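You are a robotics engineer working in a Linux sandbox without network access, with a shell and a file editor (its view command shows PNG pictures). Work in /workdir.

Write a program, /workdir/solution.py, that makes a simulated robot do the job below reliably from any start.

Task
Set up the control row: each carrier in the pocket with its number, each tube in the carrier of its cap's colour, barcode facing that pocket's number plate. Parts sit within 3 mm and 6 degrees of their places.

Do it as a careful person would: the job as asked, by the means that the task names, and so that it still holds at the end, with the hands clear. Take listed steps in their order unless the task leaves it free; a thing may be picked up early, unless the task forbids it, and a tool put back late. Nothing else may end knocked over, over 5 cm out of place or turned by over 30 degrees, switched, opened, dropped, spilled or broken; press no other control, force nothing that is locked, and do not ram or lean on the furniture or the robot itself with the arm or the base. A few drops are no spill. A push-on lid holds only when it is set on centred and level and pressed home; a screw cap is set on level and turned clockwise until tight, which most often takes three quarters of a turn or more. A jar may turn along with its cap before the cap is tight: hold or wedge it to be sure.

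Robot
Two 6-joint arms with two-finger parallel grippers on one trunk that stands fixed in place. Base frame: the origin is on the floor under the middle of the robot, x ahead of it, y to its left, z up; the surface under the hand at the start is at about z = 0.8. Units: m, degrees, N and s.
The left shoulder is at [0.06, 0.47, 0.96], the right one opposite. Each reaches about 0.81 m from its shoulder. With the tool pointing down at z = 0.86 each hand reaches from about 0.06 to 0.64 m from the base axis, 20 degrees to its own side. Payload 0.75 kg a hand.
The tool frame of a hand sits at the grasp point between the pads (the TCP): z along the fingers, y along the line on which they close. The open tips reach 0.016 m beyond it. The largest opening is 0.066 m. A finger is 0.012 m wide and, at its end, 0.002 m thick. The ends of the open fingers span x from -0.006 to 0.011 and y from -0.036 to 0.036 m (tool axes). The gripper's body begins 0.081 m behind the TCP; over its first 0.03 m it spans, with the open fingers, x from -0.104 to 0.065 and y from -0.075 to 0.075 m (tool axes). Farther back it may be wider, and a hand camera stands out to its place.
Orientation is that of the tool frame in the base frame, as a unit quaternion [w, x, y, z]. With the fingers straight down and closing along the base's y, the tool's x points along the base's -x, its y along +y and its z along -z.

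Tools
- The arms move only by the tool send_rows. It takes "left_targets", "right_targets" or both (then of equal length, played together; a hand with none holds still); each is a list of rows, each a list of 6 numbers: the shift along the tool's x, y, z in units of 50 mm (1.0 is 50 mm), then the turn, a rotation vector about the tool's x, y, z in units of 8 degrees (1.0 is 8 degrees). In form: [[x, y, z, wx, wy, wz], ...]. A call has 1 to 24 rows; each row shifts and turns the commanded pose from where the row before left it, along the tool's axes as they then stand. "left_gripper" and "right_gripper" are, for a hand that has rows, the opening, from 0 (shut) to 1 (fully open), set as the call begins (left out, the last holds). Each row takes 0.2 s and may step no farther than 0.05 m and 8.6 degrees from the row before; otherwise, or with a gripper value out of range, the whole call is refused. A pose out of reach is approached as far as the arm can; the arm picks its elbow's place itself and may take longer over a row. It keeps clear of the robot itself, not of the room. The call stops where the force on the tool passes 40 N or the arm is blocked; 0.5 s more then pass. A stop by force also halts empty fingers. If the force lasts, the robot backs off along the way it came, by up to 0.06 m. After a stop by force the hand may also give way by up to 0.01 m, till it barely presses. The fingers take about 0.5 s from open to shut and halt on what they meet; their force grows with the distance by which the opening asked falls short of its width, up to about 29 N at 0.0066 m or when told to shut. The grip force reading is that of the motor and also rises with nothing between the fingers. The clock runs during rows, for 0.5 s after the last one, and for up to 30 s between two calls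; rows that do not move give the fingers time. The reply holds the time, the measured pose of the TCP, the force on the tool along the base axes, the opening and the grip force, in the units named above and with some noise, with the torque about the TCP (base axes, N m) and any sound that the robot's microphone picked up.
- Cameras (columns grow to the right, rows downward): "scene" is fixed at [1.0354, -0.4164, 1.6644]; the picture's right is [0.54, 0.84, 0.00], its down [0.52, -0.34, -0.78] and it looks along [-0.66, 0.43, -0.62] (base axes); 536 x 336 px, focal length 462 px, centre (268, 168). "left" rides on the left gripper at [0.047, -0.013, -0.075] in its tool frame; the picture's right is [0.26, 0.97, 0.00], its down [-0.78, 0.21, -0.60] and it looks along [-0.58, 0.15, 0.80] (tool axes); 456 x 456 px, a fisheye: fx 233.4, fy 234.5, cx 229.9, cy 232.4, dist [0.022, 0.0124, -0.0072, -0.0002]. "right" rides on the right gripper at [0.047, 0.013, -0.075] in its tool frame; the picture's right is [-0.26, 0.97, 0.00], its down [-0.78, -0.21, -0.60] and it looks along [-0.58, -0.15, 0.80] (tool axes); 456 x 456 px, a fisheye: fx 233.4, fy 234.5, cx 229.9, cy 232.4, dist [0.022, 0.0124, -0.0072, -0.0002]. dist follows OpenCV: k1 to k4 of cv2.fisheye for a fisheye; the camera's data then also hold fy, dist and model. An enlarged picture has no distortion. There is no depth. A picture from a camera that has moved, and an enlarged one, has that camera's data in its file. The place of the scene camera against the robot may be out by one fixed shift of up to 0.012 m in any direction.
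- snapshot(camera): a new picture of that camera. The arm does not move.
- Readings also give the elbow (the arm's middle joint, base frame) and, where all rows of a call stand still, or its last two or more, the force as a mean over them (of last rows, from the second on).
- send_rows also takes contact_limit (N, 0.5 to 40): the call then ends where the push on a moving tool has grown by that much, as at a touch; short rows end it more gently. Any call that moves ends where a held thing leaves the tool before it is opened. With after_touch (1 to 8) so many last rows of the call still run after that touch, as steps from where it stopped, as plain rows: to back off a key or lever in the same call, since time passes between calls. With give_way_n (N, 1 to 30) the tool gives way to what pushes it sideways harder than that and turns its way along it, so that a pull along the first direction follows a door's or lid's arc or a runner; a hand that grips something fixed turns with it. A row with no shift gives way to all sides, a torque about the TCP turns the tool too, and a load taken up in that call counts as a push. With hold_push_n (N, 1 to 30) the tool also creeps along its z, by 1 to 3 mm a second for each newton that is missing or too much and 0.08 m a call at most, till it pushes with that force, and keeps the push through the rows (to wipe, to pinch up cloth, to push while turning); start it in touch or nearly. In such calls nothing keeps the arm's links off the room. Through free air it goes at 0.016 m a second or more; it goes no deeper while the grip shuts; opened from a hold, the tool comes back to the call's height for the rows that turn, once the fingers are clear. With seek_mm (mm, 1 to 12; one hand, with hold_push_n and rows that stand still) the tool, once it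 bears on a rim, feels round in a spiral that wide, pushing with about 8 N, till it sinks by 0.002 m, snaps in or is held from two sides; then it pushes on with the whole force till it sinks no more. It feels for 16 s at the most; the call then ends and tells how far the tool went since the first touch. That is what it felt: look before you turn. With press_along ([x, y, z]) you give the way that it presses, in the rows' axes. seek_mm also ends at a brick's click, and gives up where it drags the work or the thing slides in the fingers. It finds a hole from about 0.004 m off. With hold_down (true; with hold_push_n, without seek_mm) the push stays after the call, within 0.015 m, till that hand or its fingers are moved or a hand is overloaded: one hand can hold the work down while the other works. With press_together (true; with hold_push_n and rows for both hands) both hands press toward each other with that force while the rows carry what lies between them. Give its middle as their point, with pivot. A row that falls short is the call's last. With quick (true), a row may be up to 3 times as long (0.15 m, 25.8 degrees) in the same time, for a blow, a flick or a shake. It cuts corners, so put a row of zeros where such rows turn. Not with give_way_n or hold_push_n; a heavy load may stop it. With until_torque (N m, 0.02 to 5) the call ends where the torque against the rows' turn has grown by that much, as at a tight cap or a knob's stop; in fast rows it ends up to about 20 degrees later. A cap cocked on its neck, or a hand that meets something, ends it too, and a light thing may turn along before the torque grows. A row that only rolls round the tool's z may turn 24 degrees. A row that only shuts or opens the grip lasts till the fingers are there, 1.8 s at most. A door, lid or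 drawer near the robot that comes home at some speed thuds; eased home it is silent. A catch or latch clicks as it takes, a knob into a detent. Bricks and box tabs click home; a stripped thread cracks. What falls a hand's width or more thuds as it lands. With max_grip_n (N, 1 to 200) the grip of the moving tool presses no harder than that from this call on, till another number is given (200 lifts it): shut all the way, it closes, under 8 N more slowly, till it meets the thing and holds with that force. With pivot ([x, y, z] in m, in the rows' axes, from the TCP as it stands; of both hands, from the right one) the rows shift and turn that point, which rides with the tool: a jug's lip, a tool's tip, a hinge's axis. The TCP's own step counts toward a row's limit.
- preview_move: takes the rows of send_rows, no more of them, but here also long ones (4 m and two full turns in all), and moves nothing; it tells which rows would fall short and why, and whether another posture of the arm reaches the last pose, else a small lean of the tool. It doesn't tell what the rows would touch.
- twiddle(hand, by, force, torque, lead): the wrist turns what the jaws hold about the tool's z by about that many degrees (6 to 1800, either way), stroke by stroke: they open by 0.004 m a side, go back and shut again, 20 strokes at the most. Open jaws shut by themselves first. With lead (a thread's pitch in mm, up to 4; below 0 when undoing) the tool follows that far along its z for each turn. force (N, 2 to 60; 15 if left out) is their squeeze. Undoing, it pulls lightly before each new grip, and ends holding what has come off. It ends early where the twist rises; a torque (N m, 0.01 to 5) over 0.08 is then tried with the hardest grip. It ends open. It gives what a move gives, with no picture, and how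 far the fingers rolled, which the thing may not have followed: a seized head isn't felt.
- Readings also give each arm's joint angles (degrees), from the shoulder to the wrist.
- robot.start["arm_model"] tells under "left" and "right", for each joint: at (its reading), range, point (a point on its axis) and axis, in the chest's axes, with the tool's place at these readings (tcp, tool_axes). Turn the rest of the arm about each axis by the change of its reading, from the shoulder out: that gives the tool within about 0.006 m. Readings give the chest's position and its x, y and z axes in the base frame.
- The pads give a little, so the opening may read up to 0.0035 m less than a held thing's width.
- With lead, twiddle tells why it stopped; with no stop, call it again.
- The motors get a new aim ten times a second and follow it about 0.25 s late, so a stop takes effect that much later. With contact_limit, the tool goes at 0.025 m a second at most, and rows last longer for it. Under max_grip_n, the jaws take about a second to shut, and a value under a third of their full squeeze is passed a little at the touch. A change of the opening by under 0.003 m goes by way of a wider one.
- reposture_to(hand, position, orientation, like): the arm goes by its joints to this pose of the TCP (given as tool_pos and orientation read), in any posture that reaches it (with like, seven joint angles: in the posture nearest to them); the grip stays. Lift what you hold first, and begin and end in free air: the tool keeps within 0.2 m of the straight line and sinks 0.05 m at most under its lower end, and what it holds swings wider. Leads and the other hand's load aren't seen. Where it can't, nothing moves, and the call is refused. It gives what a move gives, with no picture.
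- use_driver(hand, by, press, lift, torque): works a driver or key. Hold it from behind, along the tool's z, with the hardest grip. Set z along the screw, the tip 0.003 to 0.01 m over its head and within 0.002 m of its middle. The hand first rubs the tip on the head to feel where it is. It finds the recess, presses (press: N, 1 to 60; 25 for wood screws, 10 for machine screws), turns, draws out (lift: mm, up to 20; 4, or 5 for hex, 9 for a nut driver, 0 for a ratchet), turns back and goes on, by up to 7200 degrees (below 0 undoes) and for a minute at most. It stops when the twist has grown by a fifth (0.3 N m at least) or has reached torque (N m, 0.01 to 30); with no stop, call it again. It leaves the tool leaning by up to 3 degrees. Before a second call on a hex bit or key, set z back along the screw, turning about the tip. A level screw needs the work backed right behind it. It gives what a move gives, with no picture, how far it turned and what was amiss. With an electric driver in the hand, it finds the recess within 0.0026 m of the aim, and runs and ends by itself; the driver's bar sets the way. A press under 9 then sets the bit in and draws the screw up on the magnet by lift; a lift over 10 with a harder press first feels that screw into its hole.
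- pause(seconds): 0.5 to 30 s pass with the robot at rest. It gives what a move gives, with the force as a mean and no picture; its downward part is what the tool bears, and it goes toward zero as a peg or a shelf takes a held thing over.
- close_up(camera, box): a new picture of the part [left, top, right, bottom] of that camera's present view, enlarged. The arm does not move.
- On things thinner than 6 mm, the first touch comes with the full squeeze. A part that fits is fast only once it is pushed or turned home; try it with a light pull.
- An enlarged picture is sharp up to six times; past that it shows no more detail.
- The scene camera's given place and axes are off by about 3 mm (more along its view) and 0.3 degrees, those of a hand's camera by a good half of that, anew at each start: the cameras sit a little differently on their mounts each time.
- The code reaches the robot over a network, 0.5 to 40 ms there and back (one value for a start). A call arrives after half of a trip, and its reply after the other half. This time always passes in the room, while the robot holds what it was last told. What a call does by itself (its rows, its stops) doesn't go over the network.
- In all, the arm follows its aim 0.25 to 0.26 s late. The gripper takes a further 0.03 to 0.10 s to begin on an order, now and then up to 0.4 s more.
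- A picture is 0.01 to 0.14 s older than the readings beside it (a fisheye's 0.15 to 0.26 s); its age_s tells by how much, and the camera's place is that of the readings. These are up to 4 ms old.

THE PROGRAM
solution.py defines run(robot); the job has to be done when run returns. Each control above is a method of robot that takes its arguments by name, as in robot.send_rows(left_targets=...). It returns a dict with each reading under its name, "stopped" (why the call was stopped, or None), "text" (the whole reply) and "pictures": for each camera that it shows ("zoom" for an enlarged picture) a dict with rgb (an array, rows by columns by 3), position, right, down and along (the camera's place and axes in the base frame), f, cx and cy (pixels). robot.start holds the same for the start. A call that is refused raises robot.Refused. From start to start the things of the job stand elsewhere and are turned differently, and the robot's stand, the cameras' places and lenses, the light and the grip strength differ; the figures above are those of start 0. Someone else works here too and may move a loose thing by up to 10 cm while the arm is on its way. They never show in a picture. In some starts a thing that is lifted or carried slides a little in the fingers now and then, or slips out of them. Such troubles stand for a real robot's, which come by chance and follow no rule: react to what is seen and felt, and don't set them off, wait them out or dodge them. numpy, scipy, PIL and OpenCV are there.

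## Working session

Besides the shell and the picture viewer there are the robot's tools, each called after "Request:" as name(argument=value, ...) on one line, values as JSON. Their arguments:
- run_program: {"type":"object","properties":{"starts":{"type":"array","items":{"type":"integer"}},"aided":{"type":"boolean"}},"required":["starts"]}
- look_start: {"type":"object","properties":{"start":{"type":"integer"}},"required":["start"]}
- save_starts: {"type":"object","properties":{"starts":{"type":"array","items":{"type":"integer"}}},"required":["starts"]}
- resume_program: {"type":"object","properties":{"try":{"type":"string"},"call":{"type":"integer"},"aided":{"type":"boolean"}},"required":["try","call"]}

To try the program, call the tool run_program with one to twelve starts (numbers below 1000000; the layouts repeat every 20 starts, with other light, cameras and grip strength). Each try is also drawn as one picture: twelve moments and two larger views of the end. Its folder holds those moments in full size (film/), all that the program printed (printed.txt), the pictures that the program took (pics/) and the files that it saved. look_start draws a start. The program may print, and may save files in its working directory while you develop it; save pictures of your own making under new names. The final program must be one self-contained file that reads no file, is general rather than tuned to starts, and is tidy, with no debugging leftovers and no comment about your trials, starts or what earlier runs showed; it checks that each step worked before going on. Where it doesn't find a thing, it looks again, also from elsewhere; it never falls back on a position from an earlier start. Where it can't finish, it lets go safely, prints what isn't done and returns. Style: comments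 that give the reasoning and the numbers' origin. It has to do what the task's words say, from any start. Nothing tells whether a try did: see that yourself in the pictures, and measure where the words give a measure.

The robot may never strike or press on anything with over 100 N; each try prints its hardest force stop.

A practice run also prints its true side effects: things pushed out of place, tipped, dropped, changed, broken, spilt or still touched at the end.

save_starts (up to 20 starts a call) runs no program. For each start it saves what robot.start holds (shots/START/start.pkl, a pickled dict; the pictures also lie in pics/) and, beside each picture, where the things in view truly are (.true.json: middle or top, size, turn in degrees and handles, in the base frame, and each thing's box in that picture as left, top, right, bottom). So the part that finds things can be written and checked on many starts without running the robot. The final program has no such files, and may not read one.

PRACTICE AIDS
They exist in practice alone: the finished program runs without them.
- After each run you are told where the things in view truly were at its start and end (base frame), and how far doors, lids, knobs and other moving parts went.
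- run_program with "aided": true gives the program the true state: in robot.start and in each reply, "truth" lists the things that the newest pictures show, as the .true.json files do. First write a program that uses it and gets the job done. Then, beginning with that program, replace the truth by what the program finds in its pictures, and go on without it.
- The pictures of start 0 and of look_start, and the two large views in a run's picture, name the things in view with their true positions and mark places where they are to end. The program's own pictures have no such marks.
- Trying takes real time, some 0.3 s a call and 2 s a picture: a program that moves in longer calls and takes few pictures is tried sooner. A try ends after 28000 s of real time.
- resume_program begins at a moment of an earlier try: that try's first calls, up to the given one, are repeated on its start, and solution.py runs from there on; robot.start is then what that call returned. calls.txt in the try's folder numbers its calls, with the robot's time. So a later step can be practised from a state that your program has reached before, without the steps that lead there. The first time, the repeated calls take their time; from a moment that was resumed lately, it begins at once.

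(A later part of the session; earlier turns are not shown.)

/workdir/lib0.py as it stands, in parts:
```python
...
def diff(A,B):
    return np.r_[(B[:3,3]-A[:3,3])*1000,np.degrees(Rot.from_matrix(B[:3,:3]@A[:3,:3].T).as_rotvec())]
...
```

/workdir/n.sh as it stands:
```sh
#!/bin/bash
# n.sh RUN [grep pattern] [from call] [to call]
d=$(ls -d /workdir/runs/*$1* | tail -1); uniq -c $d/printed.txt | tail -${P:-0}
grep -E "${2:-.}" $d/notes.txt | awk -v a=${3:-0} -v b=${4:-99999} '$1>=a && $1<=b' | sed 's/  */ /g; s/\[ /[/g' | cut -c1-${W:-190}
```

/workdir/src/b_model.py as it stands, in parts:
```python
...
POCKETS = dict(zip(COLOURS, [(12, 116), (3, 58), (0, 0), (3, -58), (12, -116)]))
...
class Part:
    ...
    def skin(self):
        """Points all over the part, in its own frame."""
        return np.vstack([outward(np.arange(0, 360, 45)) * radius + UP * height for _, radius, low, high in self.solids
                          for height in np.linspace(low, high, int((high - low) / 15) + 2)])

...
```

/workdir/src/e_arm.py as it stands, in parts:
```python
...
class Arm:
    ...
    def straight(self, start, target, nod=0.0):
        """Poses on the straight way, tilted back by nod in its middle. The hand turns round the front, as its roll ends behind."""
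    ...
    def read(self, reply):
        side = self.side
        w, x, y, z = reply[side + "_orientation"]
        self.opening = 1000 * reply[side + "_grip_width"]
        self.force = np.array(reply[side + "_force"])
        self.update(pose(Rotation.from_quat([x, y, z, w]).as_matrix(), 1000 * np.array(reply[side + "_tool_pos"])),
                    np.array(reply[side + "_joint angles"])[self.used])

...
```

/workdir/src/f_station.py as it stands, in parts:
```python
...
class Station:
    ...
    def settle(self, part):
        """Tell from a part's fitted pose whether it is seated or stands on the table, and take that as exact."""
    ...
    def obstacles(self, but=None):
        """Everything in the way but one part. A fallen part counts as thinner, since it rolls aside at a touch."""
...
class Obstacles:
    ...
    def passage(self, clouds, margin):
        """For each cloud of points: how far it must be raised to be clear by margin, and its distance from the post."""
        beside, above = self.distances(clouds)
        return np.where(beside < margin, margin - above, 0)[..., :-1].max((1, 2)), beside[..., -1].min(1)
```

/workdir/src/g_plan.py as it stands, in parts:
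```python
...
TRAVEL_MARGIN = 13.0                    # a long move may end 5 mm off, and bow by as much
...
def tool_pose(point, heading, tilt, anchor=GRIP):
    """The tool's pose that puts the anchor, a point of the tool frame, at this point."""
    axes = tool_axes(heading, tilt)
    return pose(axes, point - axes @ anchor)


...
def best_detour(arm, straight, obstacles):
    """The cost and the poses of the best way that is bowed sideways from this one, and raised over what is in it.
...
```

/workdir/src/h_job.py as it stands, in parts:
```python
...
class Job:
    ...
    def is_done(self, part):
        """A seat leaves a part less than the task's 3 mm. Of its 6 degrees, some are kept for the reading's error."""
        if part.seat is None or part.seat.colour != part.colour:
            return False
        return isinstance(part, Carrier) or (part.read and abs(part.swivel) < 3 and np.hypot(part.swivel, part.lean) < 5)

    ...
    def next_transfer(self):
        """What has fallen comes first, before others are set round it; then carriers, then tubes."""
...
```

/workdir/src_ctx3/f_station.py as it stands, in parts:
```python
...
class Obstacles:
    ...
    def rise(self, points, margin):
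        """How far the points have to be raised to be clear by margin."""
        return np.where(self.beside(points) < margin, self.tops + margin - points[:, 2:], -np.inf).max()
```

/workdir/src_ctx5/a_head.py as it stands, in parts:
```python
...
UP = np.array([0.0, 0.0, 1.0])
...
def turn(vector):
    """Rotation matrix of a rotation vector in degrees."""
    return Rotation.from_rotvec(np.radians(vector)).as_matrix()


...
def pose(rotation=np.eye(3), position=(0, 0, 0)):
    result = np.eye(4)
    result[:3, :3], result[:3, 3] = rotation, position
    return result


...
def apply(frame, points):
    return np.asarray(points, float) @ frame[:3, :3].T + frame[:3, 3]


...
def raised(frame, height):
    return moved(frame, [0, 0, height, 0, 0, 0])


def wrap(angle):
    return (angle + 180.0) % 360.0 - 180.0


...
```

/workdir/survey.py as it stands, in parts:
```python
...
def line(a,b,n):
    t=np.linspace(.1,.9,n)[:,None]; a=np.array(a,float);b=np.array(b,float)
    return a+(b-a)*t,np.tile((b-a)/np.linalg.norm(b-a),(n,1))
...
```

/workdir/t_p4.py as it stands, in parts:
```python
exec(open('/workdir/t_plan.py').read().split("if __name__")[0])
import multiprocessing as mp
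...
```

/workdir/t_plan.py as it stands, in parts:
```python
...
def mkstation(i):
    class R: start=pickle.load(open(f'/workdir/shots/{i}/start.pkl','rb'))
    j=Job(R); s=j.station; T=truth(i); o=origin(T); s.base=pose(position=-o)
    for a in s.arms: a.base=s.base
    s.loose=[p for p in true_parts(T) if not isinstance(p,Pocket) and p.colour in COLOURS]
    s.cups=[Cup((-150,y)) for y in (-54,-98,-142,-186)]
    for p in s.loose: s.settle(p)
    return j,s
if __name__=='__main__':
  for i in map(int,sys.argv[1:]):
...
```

Request:
run_program(starts=[1000,1001,1003,1004,1005,1007,1008,1010], aided=true)

```text
start 1000: the program ran to its end; ended at 412 s after 345 calls; force stops 0; side effects: none; picture: runs/025_start1000/film.png
truly, at the start (base frame, m): red banded carrier middle [0.265, 0.175, 0.823], turned -127.0 degrees; yellow banded carrier middle [0.332, 0.175, 0.823], turned 11.0 degrees; green banded carrier middle [0.345, 0.098, 0.823], turned -117.0 degrees; blue banded carrier middle [0.358, 0.021, 0.823], turned 151.0 degrees; grey banded carrier middle [0.436, 0.216, 0.823], turned 11.0 degrees; red capped control tube middle [0.305, -0.078, 0.845], turned -40.0 degrees; yellow capped control tube middle [0.305, -0.166, 0.845], turned -125.0 degrees; green capped control tube middle [0.305, -0.034, 0.845], turned -80.0 degrees; blue capped control tube middle [0.305, -0.122, 0.845], turned -155.0 degrees; far left drawer middle [0.378, -0.006, 0.626], slid to 0.0 (shut 0.0, open 0.36)
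truly, at the end (base frame, m): red banded carrier middle [0.468, 0.137, 0.828], turned -117.0 degrees; yellow banded carrier middle [0.459, 0.077, 0.828], turned 2.0 degrees; green banded carrier middle [0.456, 0.021, 0.828], turned -125.0 degrees; blue banded carrier middle [0.459, -0.038, 0.828], turned 150.0 degrees; grey banded carrier middle [0.468, -0.097, 0.828], turned 17.0 degrees; red capped control tube middle [0.468, 0.137, 0.863], turned -90.0 degrees; yellow capped control tube middle [0.46, 0.077, 0.863], turned -88.0 degrees; green capped control tube middle [0.456, 0.021, 0.863], turned -91.0 degrees; blue capped control tube middle [0.46, -0.038, 0.863], turned -90.0 degrees; flat-top tube carrier middle [0.559, -0.546, 0.913], turned -65.0 degrees; sample tube middle [0.61, -0.539, 0.946], turned -30.0 degrees; funnel-mouth tube carrier middle [0.61, -0.539, 0.913], turned -80.0 degrees
truly, parts that move: far left drawer slides from 0 (shut) to 360 (open) mm: 0 at the start, 0 to 0 on the way, 0 at the end; middle left drawer slides from 0 (shut) to 360 (open) mm: 0 at the start, 0 to 0 on the way, 0 at the end
The control row is set up.

start 1001: the program ran to its end; ended at 496 s after 379 calls; force stops 0; side effects: none; picture: runs/025_start1001/film.png
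truly, at the start (base frame, m): red banded carrier middle [0.356, 0.022, 0.823], turned 85.0 degrees; yellow banded carrier middle [0.343, 0.256, 0.823], turned 84.0 degrees; green banded carrier middle [0.361, -0.092, 0.823], turned 119.0 degrees; blue banded carrier middle [0.48, 0.24, 0.823], turned -71.0 degrees; grey banded carrier middle [0.357, 0.192, 0.823], turned -33.0 degrees; red capped control tube middle [0.305, -0.078, 0.845], turned -40.0 degrees; yellow capped control tube middle [0.305, -0.166, 0.845], turned -125.0 degrees; green capped control tube middle [0.305, -0.034, 0.845], turned -80.0 degrees; blue capped control tube middle [0.305, -0.122, 0.845], turned -155.0 degrees; far left drawer middle [0.378, -0.006, 0.626], slid to 0.0 (shut 0.0, open 0.36)
truly, at the end (base frame, m): red banded carrier middle [0.468, 0.135, 0.828], turned 96.0 degrees; yellow banded carrier middle [0.459, 0.078, 0.828], turned 64.0 degrees; green banded carrier middle [0.455, 0.019, 0.828], turned 84.0 degrees; blue banded carrier middle [0.459, -0.038, 0.828], turned -70.0 degrees; grey banded carrier middle [0.467, -0.095, 0.828], turned -58.0 degrees; red capped control tube middle [0.468, 0.135, 0.863], turned -91.0 degrees; yellow capped control tube middle [0.459, 0.078, 0.863], turned -90.0 degrees; green capped control tube middle [0.456, 0.018, 0.863], turned -91.0 degrees; blue capped control tube middle [0.459, -0.037, 0.863], turned -90.0 degrees; flat-top tube carrier middle [0.559, -0.546, 0.913], turned -65.0 degrees; sample tube middle [0.61, -0.539, 0.946], turned -30.0 degrees; funnel-mouth tube carrier middle [0.61, -0.539, 0.913], turned -80.0 degrees
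truly, parts that move: far left drawer slides from 0 (shut) to 360 (open) mm: 0 at the start, 0 to 0 on the way, 0 at the end; middle left drawer slides from 0 (shut) to 360 (open) mm: 0 at the start, 0 to 0 on the way, 0 at the end
The control row is set up.

start 1003: the program ran to its end; ended at 543 s after 381 calls; force stops 0; side effects: none; picture: runs/025_start1003/film.png
truly, at the start (base frame, m): red banded carrier middle [0.339, 0.081, 0.823], turned -82.0 degrees; yellow banded carrier middle [0.457, 0.237, 0.823], turned 101.0 degrees; green banded carrier middle [0.38, 0.236, 0.823], turned 71.0 degrees; blue banded carrier middle [0.359, 0.009, 0.823], turned 42.0 degrees; grey banded carrier middle [0.39, -0.144, 0.823], turned -9.0 degrees; red capped control tube middle [0.305, -0.078, 0.845], turned -40.0 degrees; yellow capped control tube middle [0.305, -0.166, 0.845], turned -125.0 degrees; green capped control tube middle [0.305, -0.034, 0.845], turned -80.0 degrees; blue capped control tube middle [0.305, -0.122, 0.845], turned -155.0 degrees; far left drawer middle [0.378, -0.006, 0.626], slid to 0.0 (shut 0.0, open 0.36)
truly, at the end (base frame, m): red banded carrier middle [0.467, 0.135, 0.828], turned -72.0 degrees; yellow banded carrier middle [0.459, 0.077, 0.828], turned 78.0 degrees; green banded carrier middle [0.456, 0.019, 0.828], turned 61.0 degrees; blue banded carrier middle [0.458, -0.037, 0.828], turned 39.0 degrees; grey banded carrier middle [0.467, -0.096, 0.828], turned -39.0 degrees; red capped control tube middle [0.468, 0.135, 0.863], turned -91.0 degrees; yellow capped control tube middle [0.459, 0.077, 0.863], turned -90.0 degrees; green capped control tube middle [0.456, 0.019, 0.863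], turned -90.0 degrees; blue capped control tube middle [0.458, -0.036, 0.863], turned -91.0 degrees; flat-top tube carrier middle [0.559, -0.546, 0.913], turned -65.0 degrees; sample tube middle [0.61, -0.539, 0.946], turned -30.0 degrees; funnel-mouth tube carrier middle [0.61, -0.539, 0.913], turned -80.0 degrees
truly, parts that move: far left drawer slides from 0 (shut) to 360 (open) mm: 0 at the start, 0 to 0 on the way, 0 at the end; middle left drawer slides from 0 (shut) to 360 (open) mm: 0 at the start, 0 to 0 on the way, 0 at the end
Trouble: the green carrier has slid in the fingers.
Trouble: the right arm did not get there (stopped in row 7 (right hand): the held thing left the tool; the commanded pose is now the measured one).
Trouble: the blue carrier is not where it was.
The control row is set up.

start 1004: the program ran to its end; ended at 443 s after 360 calls; force stops 0; side effects: none; picture: runs/025_start1004/film.png
truly, at the start (base frame, m): red banded carrier middle [0.445, 0.212, 0.823], turned -88.0 degrees; yellow banded carrier middle [0.541, 0.203, 0.823], turned 39.0 degrees; green banded carrier middle [0.402, 0.151, 0.823], turned -1.0 degrees; blue banded carrier middle [0.403, 0.041, 0.823], turned -140.0 degrees; grey banded carrier middle [0.414, -0.069, 0.823], turned 49.0 degrees; red capped control tube middle [0.355, -0.128, 0.845], turned -40.0 degrees; yellow capped control tube middle [0.355, -0.216, 0.845], turned -125.0 degrees; green capped control tube middle [0.355, -0.084, 0.845], turned -80.0 degrees; blue capped control tube middle [0.355, -0.172, 0.845], turned -155.0 degrees; far left drawer middle [0.428, -0.056, 0.626], slid to 0.0 (shut 0.0, open 0.36)
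truly, at the end (base frame, m): red banded carrier middle [0.518, 0.085, 0.828], turned -94.0 degrees; yellow banded carrier middle [0.508, 0.027, 0.828], turned 26.0 degrees; green banded carrier middle [0.506, -0.031, 0.828], turned 7.0 degrees; blue banded carrier middle [0.509, -0.087, 0.828], turned -129.0 degrees; grey banded carrier middle [0.517, -0.146, 0.828], turned -21.0 degrees; red capped control tube middle [0.518, 0.085, 0.863], turned -88.0 degrees; yellow capped control tube middle [0.509, 0.027, 0.863], turned -92.0 degrees; green capped control tube middle [0.507, -0.03, 0.863], turned -91.0 degrees; blue capped control tube middle [0.51, -0.087, 0.863], turned -91.0 degrees; flat-top tube carrier middle [0.609, -0.596, 0.913], turned -65.0 degrees; sample tube middle [0.66, -0.589, 0.946], turned -30.0 degrees; funnel-mouth tube carrier middle [0.66, -0.589, 0.913], turned -80.0 degrees
truly, parts that move: far left drawer slides from 0 (shut) to 360 (open) mm: 0 at the start, 0 to 0 on the way, 0 at the end
The control row is set up.

start 1005: the program ran to its end; ended at 422 s after 340 calls; force stops 0; side effects: none; picture: runs/025_start1005/film.png
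truly, at the start (base frame, m): red banded carrier middle [0.347, 0.131, 0.823], turned 63.0 degrees; yellow banded carrier middle [0.364, 0.264, 0.823], turned -145.0 degrees; green banded carrier middle [0.368, -0.15, 0.823], turned -36.0 degrees; blue banded carrier middle [0.28, 0.103, 0.823], turned -112.0 degrees; grey banded carrier middle [0.349, 0.057, 0.823], turned -126.0 degrees; red capped control tube middle [0.305, -0.078, 0.845], turned -40.0 degrees; yellow capped control tube middle [0.305, -0.166, 0.845], turned -125.0 degrees; green capped control tube middle [0.305, -0.034, 0.845], turned -80.0 degrees; blue capped control tube middle [0.305, -0.122, 0.845], turned -155.0 degrees; flat-top tube carrier middle [0.559, -0.546, 0.913], turned -65.0 degrees; sample tube middle [0.61, -0.539, 0.946], turned -30.0 degrees; funnel-mouth tube carrier middle [0.61, -0.539, 0.913], turned -80.0 degrees; far left drawer middle [0.378, -0.006, 0.626], slid to 0.0 (shut 0.0, open 0.36)
truly, at the end (base frame, m): red banded carrier middle [0.468, 0.135, 0.828], turned 67.0 degrees; yellow banded carrier middle [0.458, 0.077, 0.828], turned -165.0 degrees; green banded carrier middle [0.456, 0.02, 0.828], turned -56.0 degrees; blue banded carrier middle [0.459, -0.038, 0.828], turned -132.0 degrees; grey banded carrier middle [0.468, -0.096, 0.828], turned -130.0 degrees; red capped control tube middle [0.468, 0.134, 0.863], turned -91.0 degrees; yellow capped control tube middle [0.459, 0.076, 0.863], turned -91.0 degrees; green capped control tube middle [0.457, 0.02, 0.863], turned -90.0 degrees; blue capped control tube middle [0.459, -0.039, 0.863], turned -91.0 degrees; flat-top tube carrier middle [0.559, -0.546, 0.913], turned -65.0 degrees; sample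 tube middle [0.61, -0.539, 0.946], turned -30.0 degrees; funnel-mouth tube carrier middle [0.61, -0.539, 0.913], turned -80.0 degrees
truly, parts that move: far left drawer slides from 0 (shut) to 360 (open) mm: 0 at the start, 0 to 0 on the way, 0 at the end; middle left drawer slides from 0 (shut) to 360 (open) mm: 0 at the start, 0 to 0 on the way, 0 at the end
The control row is set up.

start 1007: the program ran to its end; ended at 519 s after 384 calls; force stops 0; side effects: none; picture: runs/025_start1007/film.png
truly, at the start (base frame, m): red banded carrier middle [0.419, -0.213, 0.823], turned 8.0 degrees; yellow banded carrier middle [0.494, 0.229, 0.823], turned -19.0 degrees; green banded carrier middle [0.405, -0.025, 0.823], turned -100.0 degrees; blue banded carrier middle [0.416, 0.11, 0.823], turned 86.0 degrees; grey banded carrier middle [0.341, 0.137, 0.823], turned 149.0 degrees; red capped control tube middle [0.355, -0.128, 0.845], turned -40.0 degrees; yellow capped control tube middle [0.355, -0.216, 0.845], turned -125.0 degrees; green capped control tube middle [0.355, -0.084, 0.845], turned -80.0 degrees; blue capped control tube middle [0.355, -0.172, 0.845], turned -155.0 degrees; flat-top tube carrier middle [0.609, -0.596, 0.913], turned -65.0 degrees; far left drawer middle [0.428, -0.056, 0.626], slid to 0.0 (shut 0.0, open 0.36); funnel-mouth tube carrier middle [0.66, -0.589, 0.913], turned -80.0 degrees
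truly, at the end (base frame, m): red banded carrier middle [0.518, 0.085, 0.828], turned -2.0 degrees; yellow banded carrier middle [0.509, 0.028, 0.828], turned -14.0 degrees; green banded carrier middle [0.506, -0.029, 0.828], turned -83.0 degrees; blue banded carrier middle [0.509, -0.088, 0.828], turned 48.0 degrees; grey banded carrier middle [0.517, -0.145, 0.828], turned 100.0 degrees; red capped control tube middle [0.518, 0.085, 0.863], turned -89.0 degrees; yellow capped control tube middle [0.51, 0.028, 0.863], turned -91.0 degrees; green capped control tube middle [0.505, -0.029, 0.863], turned -90.0 degrees; blue capped control tube middle [0.509, -0.087, 0.863], turned -90.0 degrees; flat-top tube carrier middle [0.609, -0.596, 0.913], turned -65.0 degrees; sample tube middle [0.66, -0.589, 0.946], turned -30.0 degrees
truly, parts that move: far left drawer slides from 0 (shut) to 360 (open) mm: 0 at the start, 0 to 0 on the way, 0 at the end
The control row is set up.

start 1008: the program ran to its end; ended at 506 s after 378 calls; force stops 0; side effects: none; picture: runs/025_start1008/film.png
truly, at the start (base frame, m): red banded carrier middle [0.377, 0.039, 0.823], turned -66.0 degrees; yellow banded carrier middle [0.33, 0.185, 0.823], turned 82.0 degrees; green banded carrier middle [0.365, 0.125, 0.823], turned 173.0 degrees; blue banded carrier middle [0.308, -0.046, 0.823], turned -83.0 degrees; grey banded carrier middle [0.428, 0.182, 0.823], turned -41.0 degrees; red capped control tube middle [0.355, -0.128, 0.845], turned -40.0 degrees; yellow capped control tube middle [0.355, -0.216, 0.845], turned -125.0 degrees; green capped control tube middle [0.355, -0.084, 0.845], turned -80.0 degrees; blue capped control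 tube middle [0.355, -0.172, 0.845], turned -155.0 degrees
truly, at the end (base frame, m): red banded carrier middle [0.517, 0.085, 0.828], turned -55.0 degrees; yellow banded carrier middle [0.509, 0.029, 0.828], turned 87.0 degrees; green banded carrier middle [0.506, -0.029, 0.828], turned 178.0 degrees; blue banded carrier middle [0.508, -0.087, 0.828], turned -103.0 degrees; grey banded carrier middle [0.518, -0.146, 0.828], turned -71.0 degrees; red capped control tube middle [0.517, 0.085, 0.863], turned -90.0 degrees; yellow capped control tube middle [0.509, 0.029, 0.863], turned -92.0 degrees; green capped control tube middle [0.507, -0.029, 0.863], turned -90.0 degrees; blue capped control tube middle [0.508, -0.087, 0.863], turned -89.0 degrees; flat-top tube carrier middle [0.609, -0.596, 0.913], turned -65.0 degrees; sample tube middle [0.66, -0.589, 0.946], turned -30.0 degrees; funnel-mouth tube carrier middle [0.66, -0.589, 0.913], turned -80.0 degrees
truly, parts that move: far left drawer slides from 0 (shut) to 360 (open) mm: 0 at the start, 0 to 0 on the way, 0 at the end
The control row is set up.

start 1010: the program ran to its end; ended at 802 s after 423 calls; force stops 0; side effects: none; picture: runs/025_start1010/film.png
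truly, at the start (base frame, m): red banded carrier middle [0.443, -0.276, 0.823], turned -90.0 degrees; yellow banded carrier middle [0.38, 0.145, 0.823], turned 24.0 degrees; green banded carrier middle [0.39, -0.04, 0.823], turned -102.0 degrees; blue banded carrier middle [0.482, 0.141, 0.823], turned 11.0 degrees; grey banded carrier middle [0.352, 0.051, 0.823], turned -30.0 degrees; red capped control tube middle [0.355, -0.178, 0.845], turned -40.0 degrees; yellow capped control tube middle [0.355, -0.266, 0.845], turned -125.0 degrees; green capped control tube middle [0.355, -0.134, 0.845], turned -80.0 degrees; blue capped control tube middle [0.355, -0.222, 0.845], turned -155.0 degrees; far left drawer middle [0.428, -0.106, 0.626], slid to 0.0 (shut 0.0, open 0.36)
truly, at the end (base frame, m): red banded carrier middle [0.402, -0.134, 0.823], turned 162.0 degrees; yellow banded carrier middle [0.508, -0.023, 0.828], turned 51.0 degrees; green banded carrier middle [0.505, -0.08, 0.828], turned -107.0 degrees; blue banded carrier middle [0.508, -0.139, 0.828], turned -4.0 degrees; grey banded carrier middle [0.517, -0.196, 0.828], turned -49.0 degrees; red capped control tube middle [0.355, -0.178, 0.845], turned -40.0 degrees; yellow capped control tube middle [0.509, -0.023, 0.863], turned -91.0 degrees; green capped control tube middle [0.505, -0.079, 0.863], turned -90.0 degrees; blue capped control tube middle [0.508, -0.139, 0.863], turned -89.0 degrees; flat-top tube carrier middle [0.609, -0.646, 0.913], turned -65.0 degrees; sample tube middle [0.66, -0.639, 0.946], turned -30.0 degrees
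truly, parts that move: far left drawer slides from 0 (shut) to 360 (open) mm: 0 at the start, 0 to 0 on the way, 0 at the end; middle left drawer slides from 0 (shut) to 360 (open) mm: 0 at the start, 0 to 0 on the way, 0 at the end
Trouble: the right arm did not get there (stopped in row 11 (right hand): the held thing left the tool; the commanded pose is now the measured one).
Not done: red carrier, red tube.
```

```bash
cd /workdir && W=200 ./n.sh 025_start1010 'PLAN|TROUBLE|PLACED|MISSING|forget|add|DROP' | awk '!/MISSING/ || ++n<6'; echo; W=200 ./n.sh 025_start1003 'PLAN|TROUBLE|PLACED|MISSING|forget|add|DROP' | sed -n 10,32p
```

```text
4 add green carrier [-114.8 39.2 -0.0] 0.00 44 1.00
4 add red carrier [-62.6 -196.5 -0.0] 0.00 44 0.82
4 add grey carrier [-152.9 129.8 -0.0] 0.00 44 1.00
4 add yellow tube [-151.0 -185.9 5.0] 0.00 25 0.84
4 add blue tube [-150.7 -142.1 5.0] 0.00 26 1.00
4 add red tube [-150.9 -98.5 5.0] 0.00 28 0.82
4 add green tube [-150.7 -54.1 5.0] 0.00 27 1.00
6 add yellow carrier [-124.8 224.0 -0.0] 0.00 44 1.00
6 add blue carrier [-23.4 220.8 -0.0] 0.00 44 1.00
15 PLAN green carrier right green pocket [0.0 0.0 4.3] [0.00 0.00 1.00] cost 2.47 h 35.00 tilt 18 50 45
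39 PLACED green carrier green pocket [0.81 0.66 0.00] 0.00 0.87 0.00
39 PLAN grey carrier right grey pocket [12.0 -116.0 4.3] [0.00 0.00 1.00] cost 0.75 h 35.00 tilt 24 55 35
67 PLACED grey carrier grey pocket [-0.57 -0.36 0.00] 0.00 0.99 0.00
67 PLAN red carrier right red pocket [12.0 116.0 4.3] [0.00 0.00 1.00] cost 5.23 h 35.00 tilt 42 55 50
82 TROUBLE the right arm did not get there (stopped in row 11 (right hand): the held thing left the tool; the commanded pose is now the measured one)
85 forget red carrier
85 MISSING red carrier [-6.9 -42.6]
88 MISSING red carrier (5, -100)
90 MISSING red carrier (5, 15)
92 MISSING red carrier (-90, -100)
94 MISSING red carrier (-90, 15)
148 add grey carrier [-68.8 42.8 1.0] 2.97 44 0.77
150 add grey carrier [12.2 -116.2 4.3] 0.00 73 0.93
227 PLAN yellow carrier left yellow pocket [3.0 58.0 4.3] [0.00 0.00 1.00] cost 5.93 h 35.00 tilt 36 -75 -50
251 PLACED yellow carrier yellow pocket [-0.48 -0.08 0.00] 0.00 0.90 0.00
251 PLAN blue carrier left None [-165.0 80.0 0.0] [0.00 0.00 1.00] cost 7.28 h 35.00 tilt 12 -40 -55
275 PLACED blue carrier None [0.23 -1.05 0.00] 0.00 0.88 0.00
275 PLAN blue carrier right blue pocket [3.0 -58.0 4.3] [0.00 0.00 1.00] cost 2.27 h 35.00 tilt 12 60 60
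300 PLACED blue carrier blue pocket [-0.19 -0.16 0.00] 0.00 0.90 0.00
300 PLAN blue tube right blue carrier [2.8 -58.2 22.3] [0.00 0.00 1.00] cost 3.73 h 73.00 tilt 24 0 0
304 PLAN blue tube right blue carrier [2.8 -58.2 22.3] [0.00 0.00 1.00] cost 1.80 h 73.00 tilt 24 -50 15
339 PLACED blue tube blue carrier [0.51 0.10 0.00] 0.27 0.72 -0.86
339 PLAN green tube right green carrier [0.6 0.7 22.4] [0.00 0.00 1.00] cost 3.80 h 73.00 tilt 30 10 10
343 PLAN green tube right green carrier [0.6 0.8 22.4] [0.00 0.00 1.00] cost 1.01 h 73.00 tilt 24 55 45
374 PLACED green tube green carrier [-0.21 0.91 0.00] 0.01 0.80 -0.16
374 PLAN yellow tube right yellow carrier [3.0 57.4 22.3] [0.00 0.00 1.00] cost 5.07 h 73.00 tilt 42 10 10
378 PLAN yellow tube right yellow carrier [3.0 57.4 22.3] [0.00 0.00 1.00] cost 1.57 h 73.00 tilt 36 0 35
410 PLACED yellow tube yellow carrier [0.66 0.10 0.00] 0.27 0.87 0.42

15 PLAN red carrier left red pocket [12.0 116.0 4.3] [0.00 0.00 1.00] cost 0.01 h 35.00 tilt 12 -50 -40
39 PLACED red carrier red pocket [0.55 0.41 0.00] 0.00 0.85 0.00
39 PLAN yellow carrier left yellow pocket [3.0 58.0 4.3] [0.00 0.00 1.00] cost 0.12 h 35.00 tilt 12 -35 -60
63 PLACED yellow carrier yellow pocket [0.08 -0.91 0.00] 0.00 0.82 0.00
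63 PLAN green carrier left green pocket [0.0 0.0 4.3] [0.00 0.00 1.00] cost 0.95 h 35.00 tilt 24 -60 -70
75 TROUBLE the green carrier has slid in the fingers
77 PLAN green carrier left None [-75.5 214.3 0.0] [0.00 0.00 1.00] cost 3.68 h 50.65 tilt 24 -60 -15
89 PLACED green carrier None [2.4 -1.2 0.0] 0.00 0.94 0.00
89 PLAN green carrier left green pocket [0.0 0.0 4.3] [0.00 0.00 1.00] cost 1.10 h 35.00 tilt 24 -15 -65
113 PLACED green carrier green pocket [0.98 -0.13 0.00] 0.00 0.89 0.00
113 PLAN grey carrier right grey pocket [12.0 -116.0 4.3] [0.00 0.00 1.00] cost 2.12 h 35.00 tilt 12 55 30
127 TROUBLE the right arm did not get there (stopped in row 7 (right hand): the held thing left the tool; the commanded pose is now the measured one)
131 forget grey carrier
131 MISSING grey carrier [6.1 -121.3]
134 MISSING grey carrier (5, -100)
136 MISSING grey carrier (5, -215)
138 MISSING grey carrier (-90, -100)
140 MISSING grey carrier (-90, -215)
142 MISSING grey carrier (5, 15)
144 MISSING grey carrier (-90, 15)
146 MISSING grey carrier (-185, -100)
148 MISSING grey carrier (5, -330)
150 MISSING grey carrier (-185, -215)
```

View /workdir/runs/025_start1010/film.png

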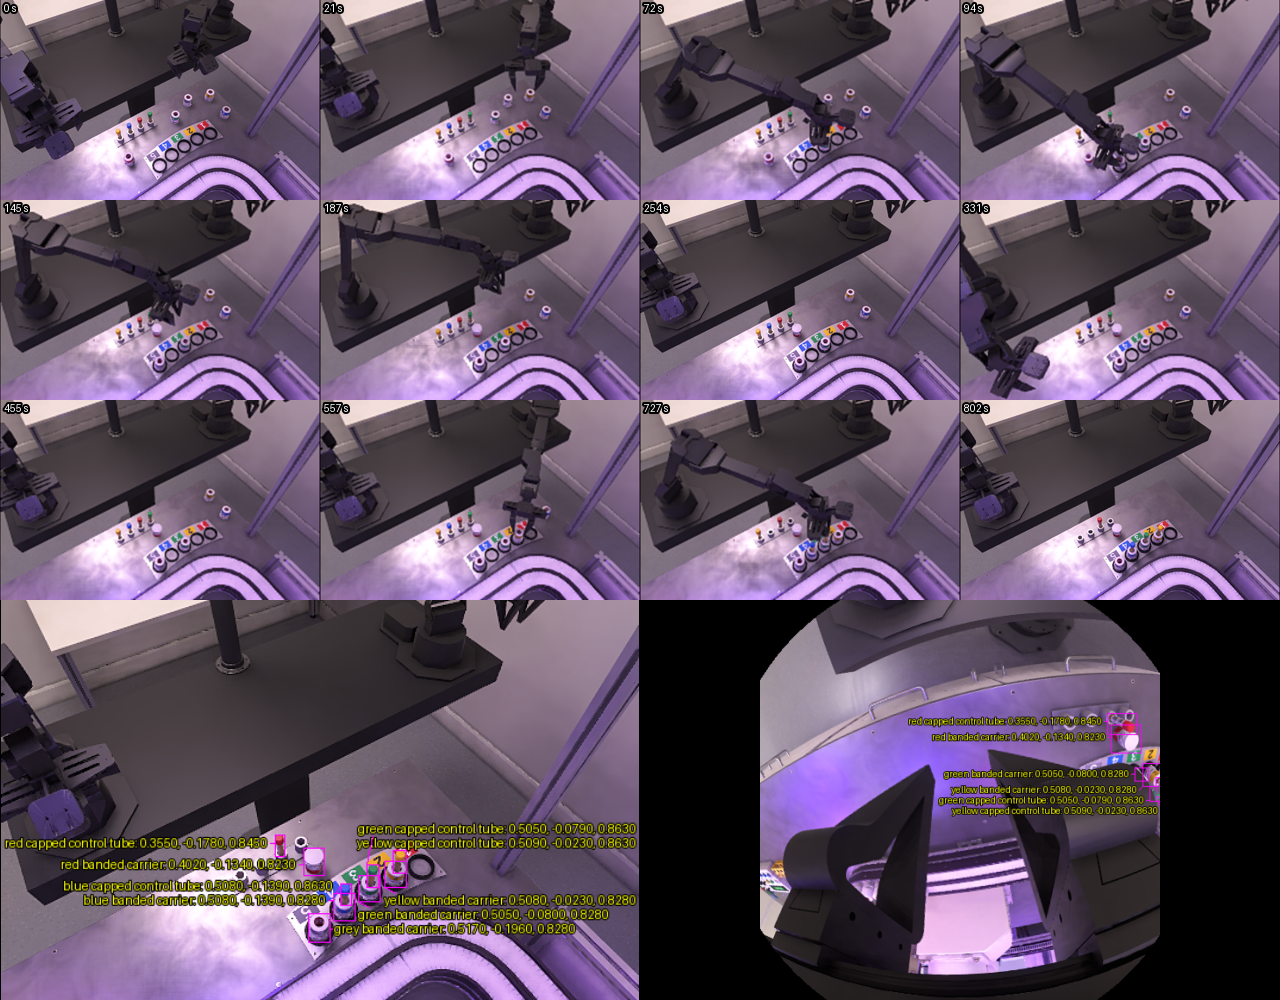

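```bash
cd /workdir && W=220 ./n.sh 025_start1010 '.' 76 86; echo; W=220 ./n.sh 025_start1003 '.' 124 135;  W=200 ./n.sh 025_start1003 'PLAN|TROUBLE|PLACED|MISSING|forget|add|DROP|truth' 136 200 | head -24; W=220 ./n.sh 025_start1003 '.' 72 77
```

```text
76 go right by [-1.44 1.10 -0.52 -0.06 0.10 0.10] miss [0.16 1.28 0.87 0.26 -0.13 -0.11] dq [-0.10 -0.03 -0.11 -0.02 0.52 0.12] lag [-0.21 -0.20 -0.13 -0.42 0.82 0.24] F [1.7 0.0 2.4]
77 go right by [0.14 1.25 0.85 0.26 -0.13 -0.11] miss [-0.10 -0.85 -0.90 -0.54 -0.01 -0.25] dq [0.05 -0.01 0.02 -0.40 -0.37 0.38] lag [-0.15 -0.21 -0.10 -0.41 0.19 0.36] F [1.3 0.6 3.2]
78 SHUT red carrier 31.00 [0.20 -0.56 -0.96 -0.31 0.02 -0.57]
79 go right by [0.0 0.0 13.1 0.0 0.0 0.0] miss [2.2 0.5 0.0 0.1 -0.2 -0.1] dq [-0.0 0.2 0.0 2.1 -0.2 -2.0] lag [-0.16 -1.37 -0.01 1.47 0.20 -1.61] F [4.5 1.0 -5.4]
80 look right SOUND [0.35 -0.16 0.01 -0.01 -0.00 -0.03] greC59:0.98
80 HOLD red carrier 31.00 [1.56 0.30 -0.19] [0.8 0.5 57.3] 0.84
80 truth red carrier at [-66.6 -195.7 36.0] est-true [-0.35 -1.86 0.62] tilt 1 est 0.97 yaw -90.00 label -180.00 est -0.01
80 route right [-67.8 -199.5 57.1] [10.7 114.0 72.5] nod 0 top 107.16 cost 438.52
82 TROUBLE the right arm did not get there (stopped in row 11 (right hand): the held thing left the tool; the commanded pose is now the measured one)
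84 go right by [0.0 0.0 37.0 0.0 0.0 0.0] miss [2.0 1.1 6.9 0.5 -0.4 -0.4] dq [0.01 -0.40 -0.52 -0.40 0.19 0.83] lag [0.04 -1.89 -1.26 0.03 0.48 0.21] F [0.7 0.5 -6.2]
85 look right SOUND [0.33 0.48 -0.30 0.21 -0.05 -0.07] redP83:0.96 yelP77:0.87 greP50:0.90 bluP56:0.93 greC81:0.85 greC70:0.99 yelC86:0.98
85 forget red carrier
85 MISSING red carrier [-6.9 -42.6]
86 route right [-8.8 -43.7 124.8] [-50.5 -58.5 162.7] nod 0 top 162.66 cost 154.12

124 go right by [0.0 0.0 17.7 0.0 0.0 0.0] miss [1.1 1.3 4.4 -0.3 0.2 0.2] dq [0.01 -0.48 -0.09 0.10 -0.01 -0.30] lag [0.10 -1.82 -0.78 -0.05 -0.05 0.07] F [2.2 1.3 -6.4]
125 look right SOUND [0.13 -0.23 0.00 0.01 -0.01 -0.02] bluP70:0.91 greP42:0.93 greC28:0.96
125 HOLD grey carrier 31.30 [-0.53 -0.18 -0.69] [0.1 1.3 57.3] 0.81
125 truth grey carrier at [-66.6 -164.7 36.0] est-true [-0.75 -0.91 0.11] tilt 0 est 1.29 yaw -9.00 label -99.00 est -0.22
125 route right [-67.3 -164.9 55.7] [12.2 -115.7 71.6] nod 0 top 71.56 cost 117.78
127 TROUBLE the right arm did not get there (stopped in row 7 (right hand): the held thing left the tool; the commanded pose is now the measured one)
129 go right by [0.0 0.0 5.6 0.0 0.0 0.0] miss [0.10 0.31 0.86 0.44 -0.35 0.17] dq [-0.03 -0.03 -0.11 0.08 0.07 -0.13] lag [0.00 -1.26 -0.82 0.20 0.02 -0.14] F [-4.4 -3.8 -3.4]
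130 go right by [0.0 0.0 53.6 0.0 0.0 0.0] miss [0.7 0.0 7.3 0.2 -0.5 0.5] dq [0.01 -0.57 -0.35 -0.16 0.40 -0.45] lag [0.0 -2.1 -1.1 0.0 0.4 -0.3] F [1.5 0.7 -4.7]
131 look right SOUND [-0.14 0.47 -1.11 -0.04 0.01 0.16] redP41:0.93 yelP42:1.00 greP57:0.96 bluP93:0.90 greP46:0.98 bluC64:0.95
131 forget grey carrier
131 MISSING grey carrier [6.1 -121.3]
132 route right [6.7 -119.3 123.8] [-34.0 -144.5 162.7] nod 0 top 162.66 cost 61.74
133 go right by [-40.8 -25.2 38.9 4.4 -6.4 0.6] miss [-1.21 -1.59 -1.25 0.07 0.20 -0.21] dq [-0.11 -0.30 0.58 0.16 -0.20 0.17] lag [0.1 -2.2 0.3 -0.2 -0.3 0.3] F [10.4 9.0 0.8]
134 look right SOUND [0.55 1.10 0.83 0.07 -0.12 0.03] yelP36:1.00 greP61:0.95 bluP102:0.97 greP102:0.99 bluC82:0.98
134 MISSING grey carrier (5, -100)
134 route right [-32.9 -141.6 164.2] [-35.1 -123.2 162.7] nod 0 top 164.22 cost 18.61
135 go right by [-2.3 18.4 -1.6 -0.2 0.4 -0.3] miss [1.42 0.01 -0.48 0.02 -0.06 -0.20] dq [-0.27 0.17 -0.17 0.41 -0.03 -0.26] lag [-0.15 -0.37 -0.88 0.17 0.06 -0.08] F [-8.1 -7.9 -1.4]
136 MISSING grey carrier (5, -215)
138 MISSING grey carrier (-90, -100)
140 MISSING grey carrier (-90, -215)
142 MISSING grey carrier (5, 15)
144 MISSING grey carrier (-90, 15)
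146 MISSING grey carrier (-185, -100)
148 MISSING grey carrier (5, -330)
150 MISSING grey carrier (-185, -215)
152 MISSING grey carrier (-90, -330)
154 add grey carrier [-30.2 -353.5 17.1] 95.91 112 0.96
154 truth grey carrier at [-54.6 -343.7 18.0] est-true [3.4 -0.6 -3.3] tilt 95 est 95.91 yaw 67.00 label -23.00 est -82.33
154 PLAN grey carrier right grey pocket [12.0 -116.0 4.3] [0.00 0.00 1.00] cost 12.26 h 35.00 tilt -36 155 60
158 truth grey carrier at [-54.6 -343.7 18.0] est-true [-1.80 0.11 -0.80] tilt 95 est 94.28 yaw 67.00 label -23.00 est -98.53
160 truth grey carrier at [-54.6 -343.7 18.0] est-true [-2.1 0.1 -1.2] tilt 95 est 93.30 yaw 67.00 label -23.00 est -101.97
162 truth grey carrier at [-54.6 -343.7 18.0] est-true [-3.0 0.4 -0.9] tilt 95 est 93.17 yaw 67.00 label -23.00 est -103.00
167 truth grey carrier at [-55.6 -346.7 31.0] est-true [-3.4 0.1 -0.5] tilt 95 est 91.82 yaw 68.00 label -22.00 est -106.46
170 truth grey carrier at [11.4 -113.7 49.0] est-true [-2.1 -2.9 0.9] tilt 3 est 0.53 yaw -35.00 label -125.00 est 79.09
172 truth grey carrier at [13.4 -112.7 44.0] est-true [-1.7 -2.1 1.5] tilt 3 est 0.42 yaw -37.00 label -127.00 est 76.69
182 truth grey carrier at [13.4 -112.7 30.0] est-true [-0.6 -2.1 -0.5] tilt 8 est 7.21 yaw -39.00 label -129.00 est 78.07
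185 PLACED grey carrier grey pocket [-0.89 -1.38 0.00] 0.00 0.86 0.00
185 truth grey carrier at [11.4 -115.7 28.0] est-true [-0.29 -1.68 -0.70] tilt 0 est 0.00 yaw -39.00 label -129.00 est 77.90
185 PLAN blue carrier right blue pocket [3.0 -58.0 4.3] [0.00 0.00 1.00] cost 1.61 h 35.00 tilt 24 110 65
188 forget blue carrier
188 add blue carrier [-136.5 51.6 -0.0] 0.00 45 1.00
72 go left by [-1.75 0.95 -1.41 -0.31 -1.10 0.36] miss [0.52 -0.38 0.17 -0.68 -1.73 0.33] dq [-0.00 -0.10 -0.05 -0.16 -0.04 0.02] lag [-0.06 -0.36 -0.64 0.11 0.16 -0.11] F [-5.8 2.8 -0.1]
73 SHUT green carrier 31.90 [0.56 0.04 0.06 -0.60 -1.76 0.52]
74 go left by [0.0 0.0 13.0 0.0 0.0 0.0] miss [-2.0 0.4 -2.8 0.6 1.4 0.1] dq [0.07 0.34 0.02 -0.17 0.35 0.57] lag [0.03 -1.39 -0.57 0.02 0.53 0.45] F [4.7 -3.2 -5.5]
75 look left SOUND [0.52 0.09 -0.01 0.02 -0.01 0.04] redP27:0.63 yelP25:0.80 redC86:0.84 yelC86:0.92
75 HOLD green carrier 31.40 [5.8 -0.1 14.7] [-0.4 -0.8 57.3] 0.97
75 truth green carrier at [-73.6 214.3 23.0] est-true [-0.17 1.23 0.56] tilt 0 est 0.90 yaw 65.00 label -25.00 est -0.10
75 TROUBLE the green carrier has slid in the fingers
76 go left by [0.0 0.0 12.7 0.0 0.0 0.0] miss [0.50 0.14 -0.77 0.53 0.39 -0.28] dq [0.05 0.04 0.17 -0.06 -0.44 -0.20] lag [0.13 -1.52 -0.56 0.05 -0.09 -0.04] F [2.4 -1.8 -5.2]
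77 look left SOUND [-0.95 -1.24 0.29 -0.08 0.03 -0.20] redP55:0.85 yelP26:0.69 redC86:0.81 yelC86:0.88
77 PLAN green carrier left None [-75.5 214.3 0.0] [0.00 0.00 1.00] cost 3.68 h 50.65 tilt 24 -60 -15
77 route left [-76.4 216.0 73.7] [-77.1 215.1 74.0] nod 0 top 73.96 cost 182.31
```

```bash
cd /workdir && cat > t_r1.py <<'EOF'
"""offline: whole job per layout; for each carrier/tube carry print the load's height over the table"""
exec(open('/workdir/t_plan.py').read().split("if __name__")[0])
import multiprocessing as mp
def carry(j,s,p):
    a=p.arm; part=p.part
    t=tool_pose(part.foot+p.height*part.axis,p.first,p.tilt); hold=np.linalg.inv(t)@part.frame
    a.held,a.hold,a.opening=part,hold,part.WIDTH-1.5
    ob=s.obstacles(part); rise,_=ob.passage(apply(t,a.skin())[None],TRAVEL_MARGIN); t=raised(t,rise[0])
    seat=p.goal.seat; depth=seat.RIM-seat.FLOOR if seat else 0
    e=raised(tool_pose(p.goal.foot+p.height*UP,p.second,p.tilt),depth+TRAVEL_MARGIN+2)
    cost,way=best_detour(a,a.straight(t,e),ob); feet=(way@hold)[:,:3,3]; a.held=None; a.opening=66
    L=np.linalg.norm(np.diff(feet,axis=0),axis=1); mid=(feet[1:]+feet[:-1])/2
    others=[o for o in s.pockets+s.loose+s.cups if o is not part]
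    over=np.array([any(np.hypot(*(o.foot-m)[:2])<o.WIDTH/2+part.WIDTH/2 for o in others) for m in mid])
    return feet,L.sum(),(L*over).sum(),(L*(mid[:,2]>(45 if isinstance(part,Carrier) else 80))).sum()
def job(i):
    j,s=mkstation(i); out=[]; tot=np.zeros((2,4)); ways=[]
    for p in s.loose:
        if isinstance(p,Tube): p.frame=p.frame@pose(turn(UP*({'red':-40,'yellow':-125,'green':-80,'blue':-155}[p.colour]-90))); p.read=True
    for k in range(16):
        p=j.next_transfer()
        if p is None: break
        for a in s.arms: a.parked=a is not p.arm
        feet,L,over,high=carry(j,s,p); tot[int(isinstance(p.part,Tube))]+=[1,L,over,high]; ways.append((str(p.part),feet))
        out.append(f"{str(p.part)[:3]}{type(p.part).__name__[0]}{p.arm.side[0]}{'' if p.goal.seat else '*'}(t{p.tilt},z{feet[:,2].max():.0f})")
        sw=p.second-p.first
        if isinstance(p.part,Tube): sw+=np.clip(wrap(p.part.swivel-sw),-10,10)
        p.part.frame=pose(turn(UP*sw)@p.part.frame[:3,:3],p.goal.foot); s.settle(p.part)
    return f"{i} "+' '.join(out)+(' LEFT' if any(not j.is_done(p) for p in s.loose) else ''),tot,ways
if __name__=='__main__':
    T=0; ims=[]
    for l,t,ways in mp.Pool(2).imap(job,[int(a) for a in sys.argv[1:]] or range(20)):
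        print(l,flush=True); T=T+t
        im=np.full((330,560,3),255,np.uint8); f=lambda p:(int(280-p[1]),int(90-p[0]))
        for c in POCKETS.values(): cv2.circle(im,f(c),26,(0,0,0),1)
        for y in (-54,-98,-142,-186): cv2.circle(im,f((-150,y)),12,(0,0,0),1)
        for n,feet in ways:
            tube='tube' in n
            if not tube: cv2.circle(im,f(feet[0]),19,(150,150,150),1)
            for a,b in zip(feet,feet[1:]): cv2.line(im,f(a),f(b),(0,0,255) if b[2]>(80 if tube else 45) else (255,120,0) if tube else (0,150,0),2,cv2.LINE_AA)
        cv2.putText(im,l.split()[0],(5,15),0,.5,(0,0,0)); ims.append(im)
    print('n, length, over clutter, high:\n',T)
    while len(ims)%4: ims.append(ims[0]*0+255)
    cv2.imwrite('v/routes.png',cv2.resize(np.vstack([np.hstack(ims[k:k+4]) for k in range(0,len(ims),4)]),None,fx=.7,fy=.7,interpolation=cv2.INTER_AREA))
EOF
export OMP_NUM_THREADS=1; time timeout 570 python3 t_r1.py
```

```text
0 redCl(t12,z59) yelCl(t12,z29) greCl(t24,z29) bluCr(t18,z29) greCl*(t12,z18) greCr(t18,z33) greTr(t30,z65) bluTr(t30,z65) yelTr(t42,z65) redTl(t42,z65)
1 redCl(t12,z29) yelCl(t12,z33) bluCl(t30,z29) greCr(t30,z29) greCl*(t12,z15) greCr(t18,z33) greTr(t30,z65) bluTr(t30,z65) yelTr(t42,z65) redTl(t42,z65)
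2 redCl(t12,z29) yelCl(t18,z29) greCl(t24,z29) bluCl(t30,z59) greCl(t36,z29) greTl(t30,z65) bluTl(t42,z65) yelTl(t42,z65) redTl(t36,z65)
3 redCl(t12,z29) yelCl(t12,z33) greCl(t24,z29) greCr(t12,z29) bluCr(t18,z29) greTr(t30,z65) bluTr(t30,z65) yelTr(t42,z65) redTl(t42,z65)
4 redCl(t24,z29) greCr(t12,z29) bluCr(t24,z29) yelCl(t36,z33) greCl(t36,z33) greTl(t42,z65) bluTr(t30,z65) yelTr(t42,z65) redTr(t48,z65)
5 redCl(t12,z29) yelCl(t12,z29) greCr(t24,z29) bluCr(t24,z29) greCr(t30,z33) greTr(t30,z65) bluTr(t30,z65) yelTr(t42,z65) redTl(t42,z65)
6 redCl(t12,z29) yelCl(t24,z29) greCl(t30,z29) bluCr(t30,z29) greCl*(t12,z15) greCr(t18,z29) greTr(t24,z65) yelTr(t36,z65) bluTr(t24,z65) redTr(t42,z65)
7 yelCl(t30,z29) greCr(t24,z29) greCr(t36,z46) bluCr(t42,z63) redCr*(t12,z43) redCl(t24,z29) greTl(t42,z65) bluTr(t30,z65) yelTr(t42,z65) redTr(t48,z65)
8 bluCr(t18,z29) redCl(t24,z29) yelCl(t30,z59) greCl(t36,z29) greCl*(t12,z15) greCr(t18,z29) greTr(t30,z65) bluTr(t30,z65) yelTr(t42,z65) redTr(t48,z65)
9 redCl(t24,z29) yelCl(t30,z29) greCr(t36,z29) greCl(t36,z29) bluCl(t42,z29) greTl(t42,z65) bluTr(t42,z65) redTl(t48,z65) yelTl(t48,z65)
10 greCr(t18,z29) greCr(t24,z29) redCr(t42,z63) bluCl*(t12,z18) bluCr(t18,z29) yelCr(t42,z29) greTr(t24,z65) yelTr(t36,z65) bluTr(t24,z65) redTr(t42,z65)
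11 redCl(t12,z29) yelCl(t12,z29) greCl(t24,z29) bluCr(t18,z29) greCl*(t12,z18) greCr(t18,z33) greTr(t30,z65) bluTr(t30,z65) yelTr(t42,z65) redTl(t42,z65)
12 redCl(t12,z29) yelCl(t12,z29) bluCl(t30,z29) greCr(t30,z29) greCl*(t12,z15) greCr(t18,z33) greTr(t30,z65) bluTr(t30,z65) yelTr(t42,z65) redTl(t42,z65)
13 redCl(t12,z29) yelCl(t12,z29) greCl(t24,z29) bluCl(t30,z29) greCl(t42,z63) greTl(t30,z65) bluTl(t42,z65) yelTl(t42,z65) redTl(t42,z65)
14 redCl(t18,z29) yelCl(t24,z33) bluCr(t30,z29) greCr(t36,z29) greCl*(t18,z18) greCr(t18,z29) bluTr(t36,z65) greTl(t36,z65) yelTl(t48,z65) redTl(t42,z65)
15 yelCl(t12,z29) greCl(t24,z29) bluCl(t30,z29) greCr(t36,z46) redCr*(t12,z31) redCl(t12,z29) greTl(t30,z65) bluTl(t42,z65) yelTl(t42,z65) redTl(t42,z65)
16 redCl(t24,z29) yelCl(t30,z29) greCl(t36,z29) bluCr(t42,z55) greCl*(t12,z15) greCr(t30,z37) bluTr(t42,z65) greTl(t42,z65) redTl(t48,z65) yelTl(t48,z65)
17 redCl(t12,z29) yelCl(t24,z29) bluCr(t12,z29) greCr(t18,z29) greCl*(t18,z18) greCr(t18,z29) greTr(t24,z65) yelTr(t36,z65) bluTr(t24,z65) redTr(t42,z65)
18 redCl(t24,z29) yelCl(t30,z29) bluCr(t30,z29) greCr(t30,z29) greCl*(t18,z18) greCr(t18,z29) greTr(t30,z65) bluTr(t30,z65) yelTr(t42,z65) redTr(t48,z65)
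19 bluCr(t24,z29) greCr(t30,z37) yelCr(t42,z29) greCl*(t18,z18) greCr(t30,z29) redCr*(t6,z18) redCl(t36,z29) bluTr(t30,z65) greTr(t42,z65) yelTr(t48,z65) redTr(t60,z123)
n, length, over clutter, high:
 [[  115.   24820.95  5391.    1139.8 ]
 [   80.   18812.27  6028.33   252.95]]
real	5m43.187s
user	9m59.528s
sys	0m32.532s
```

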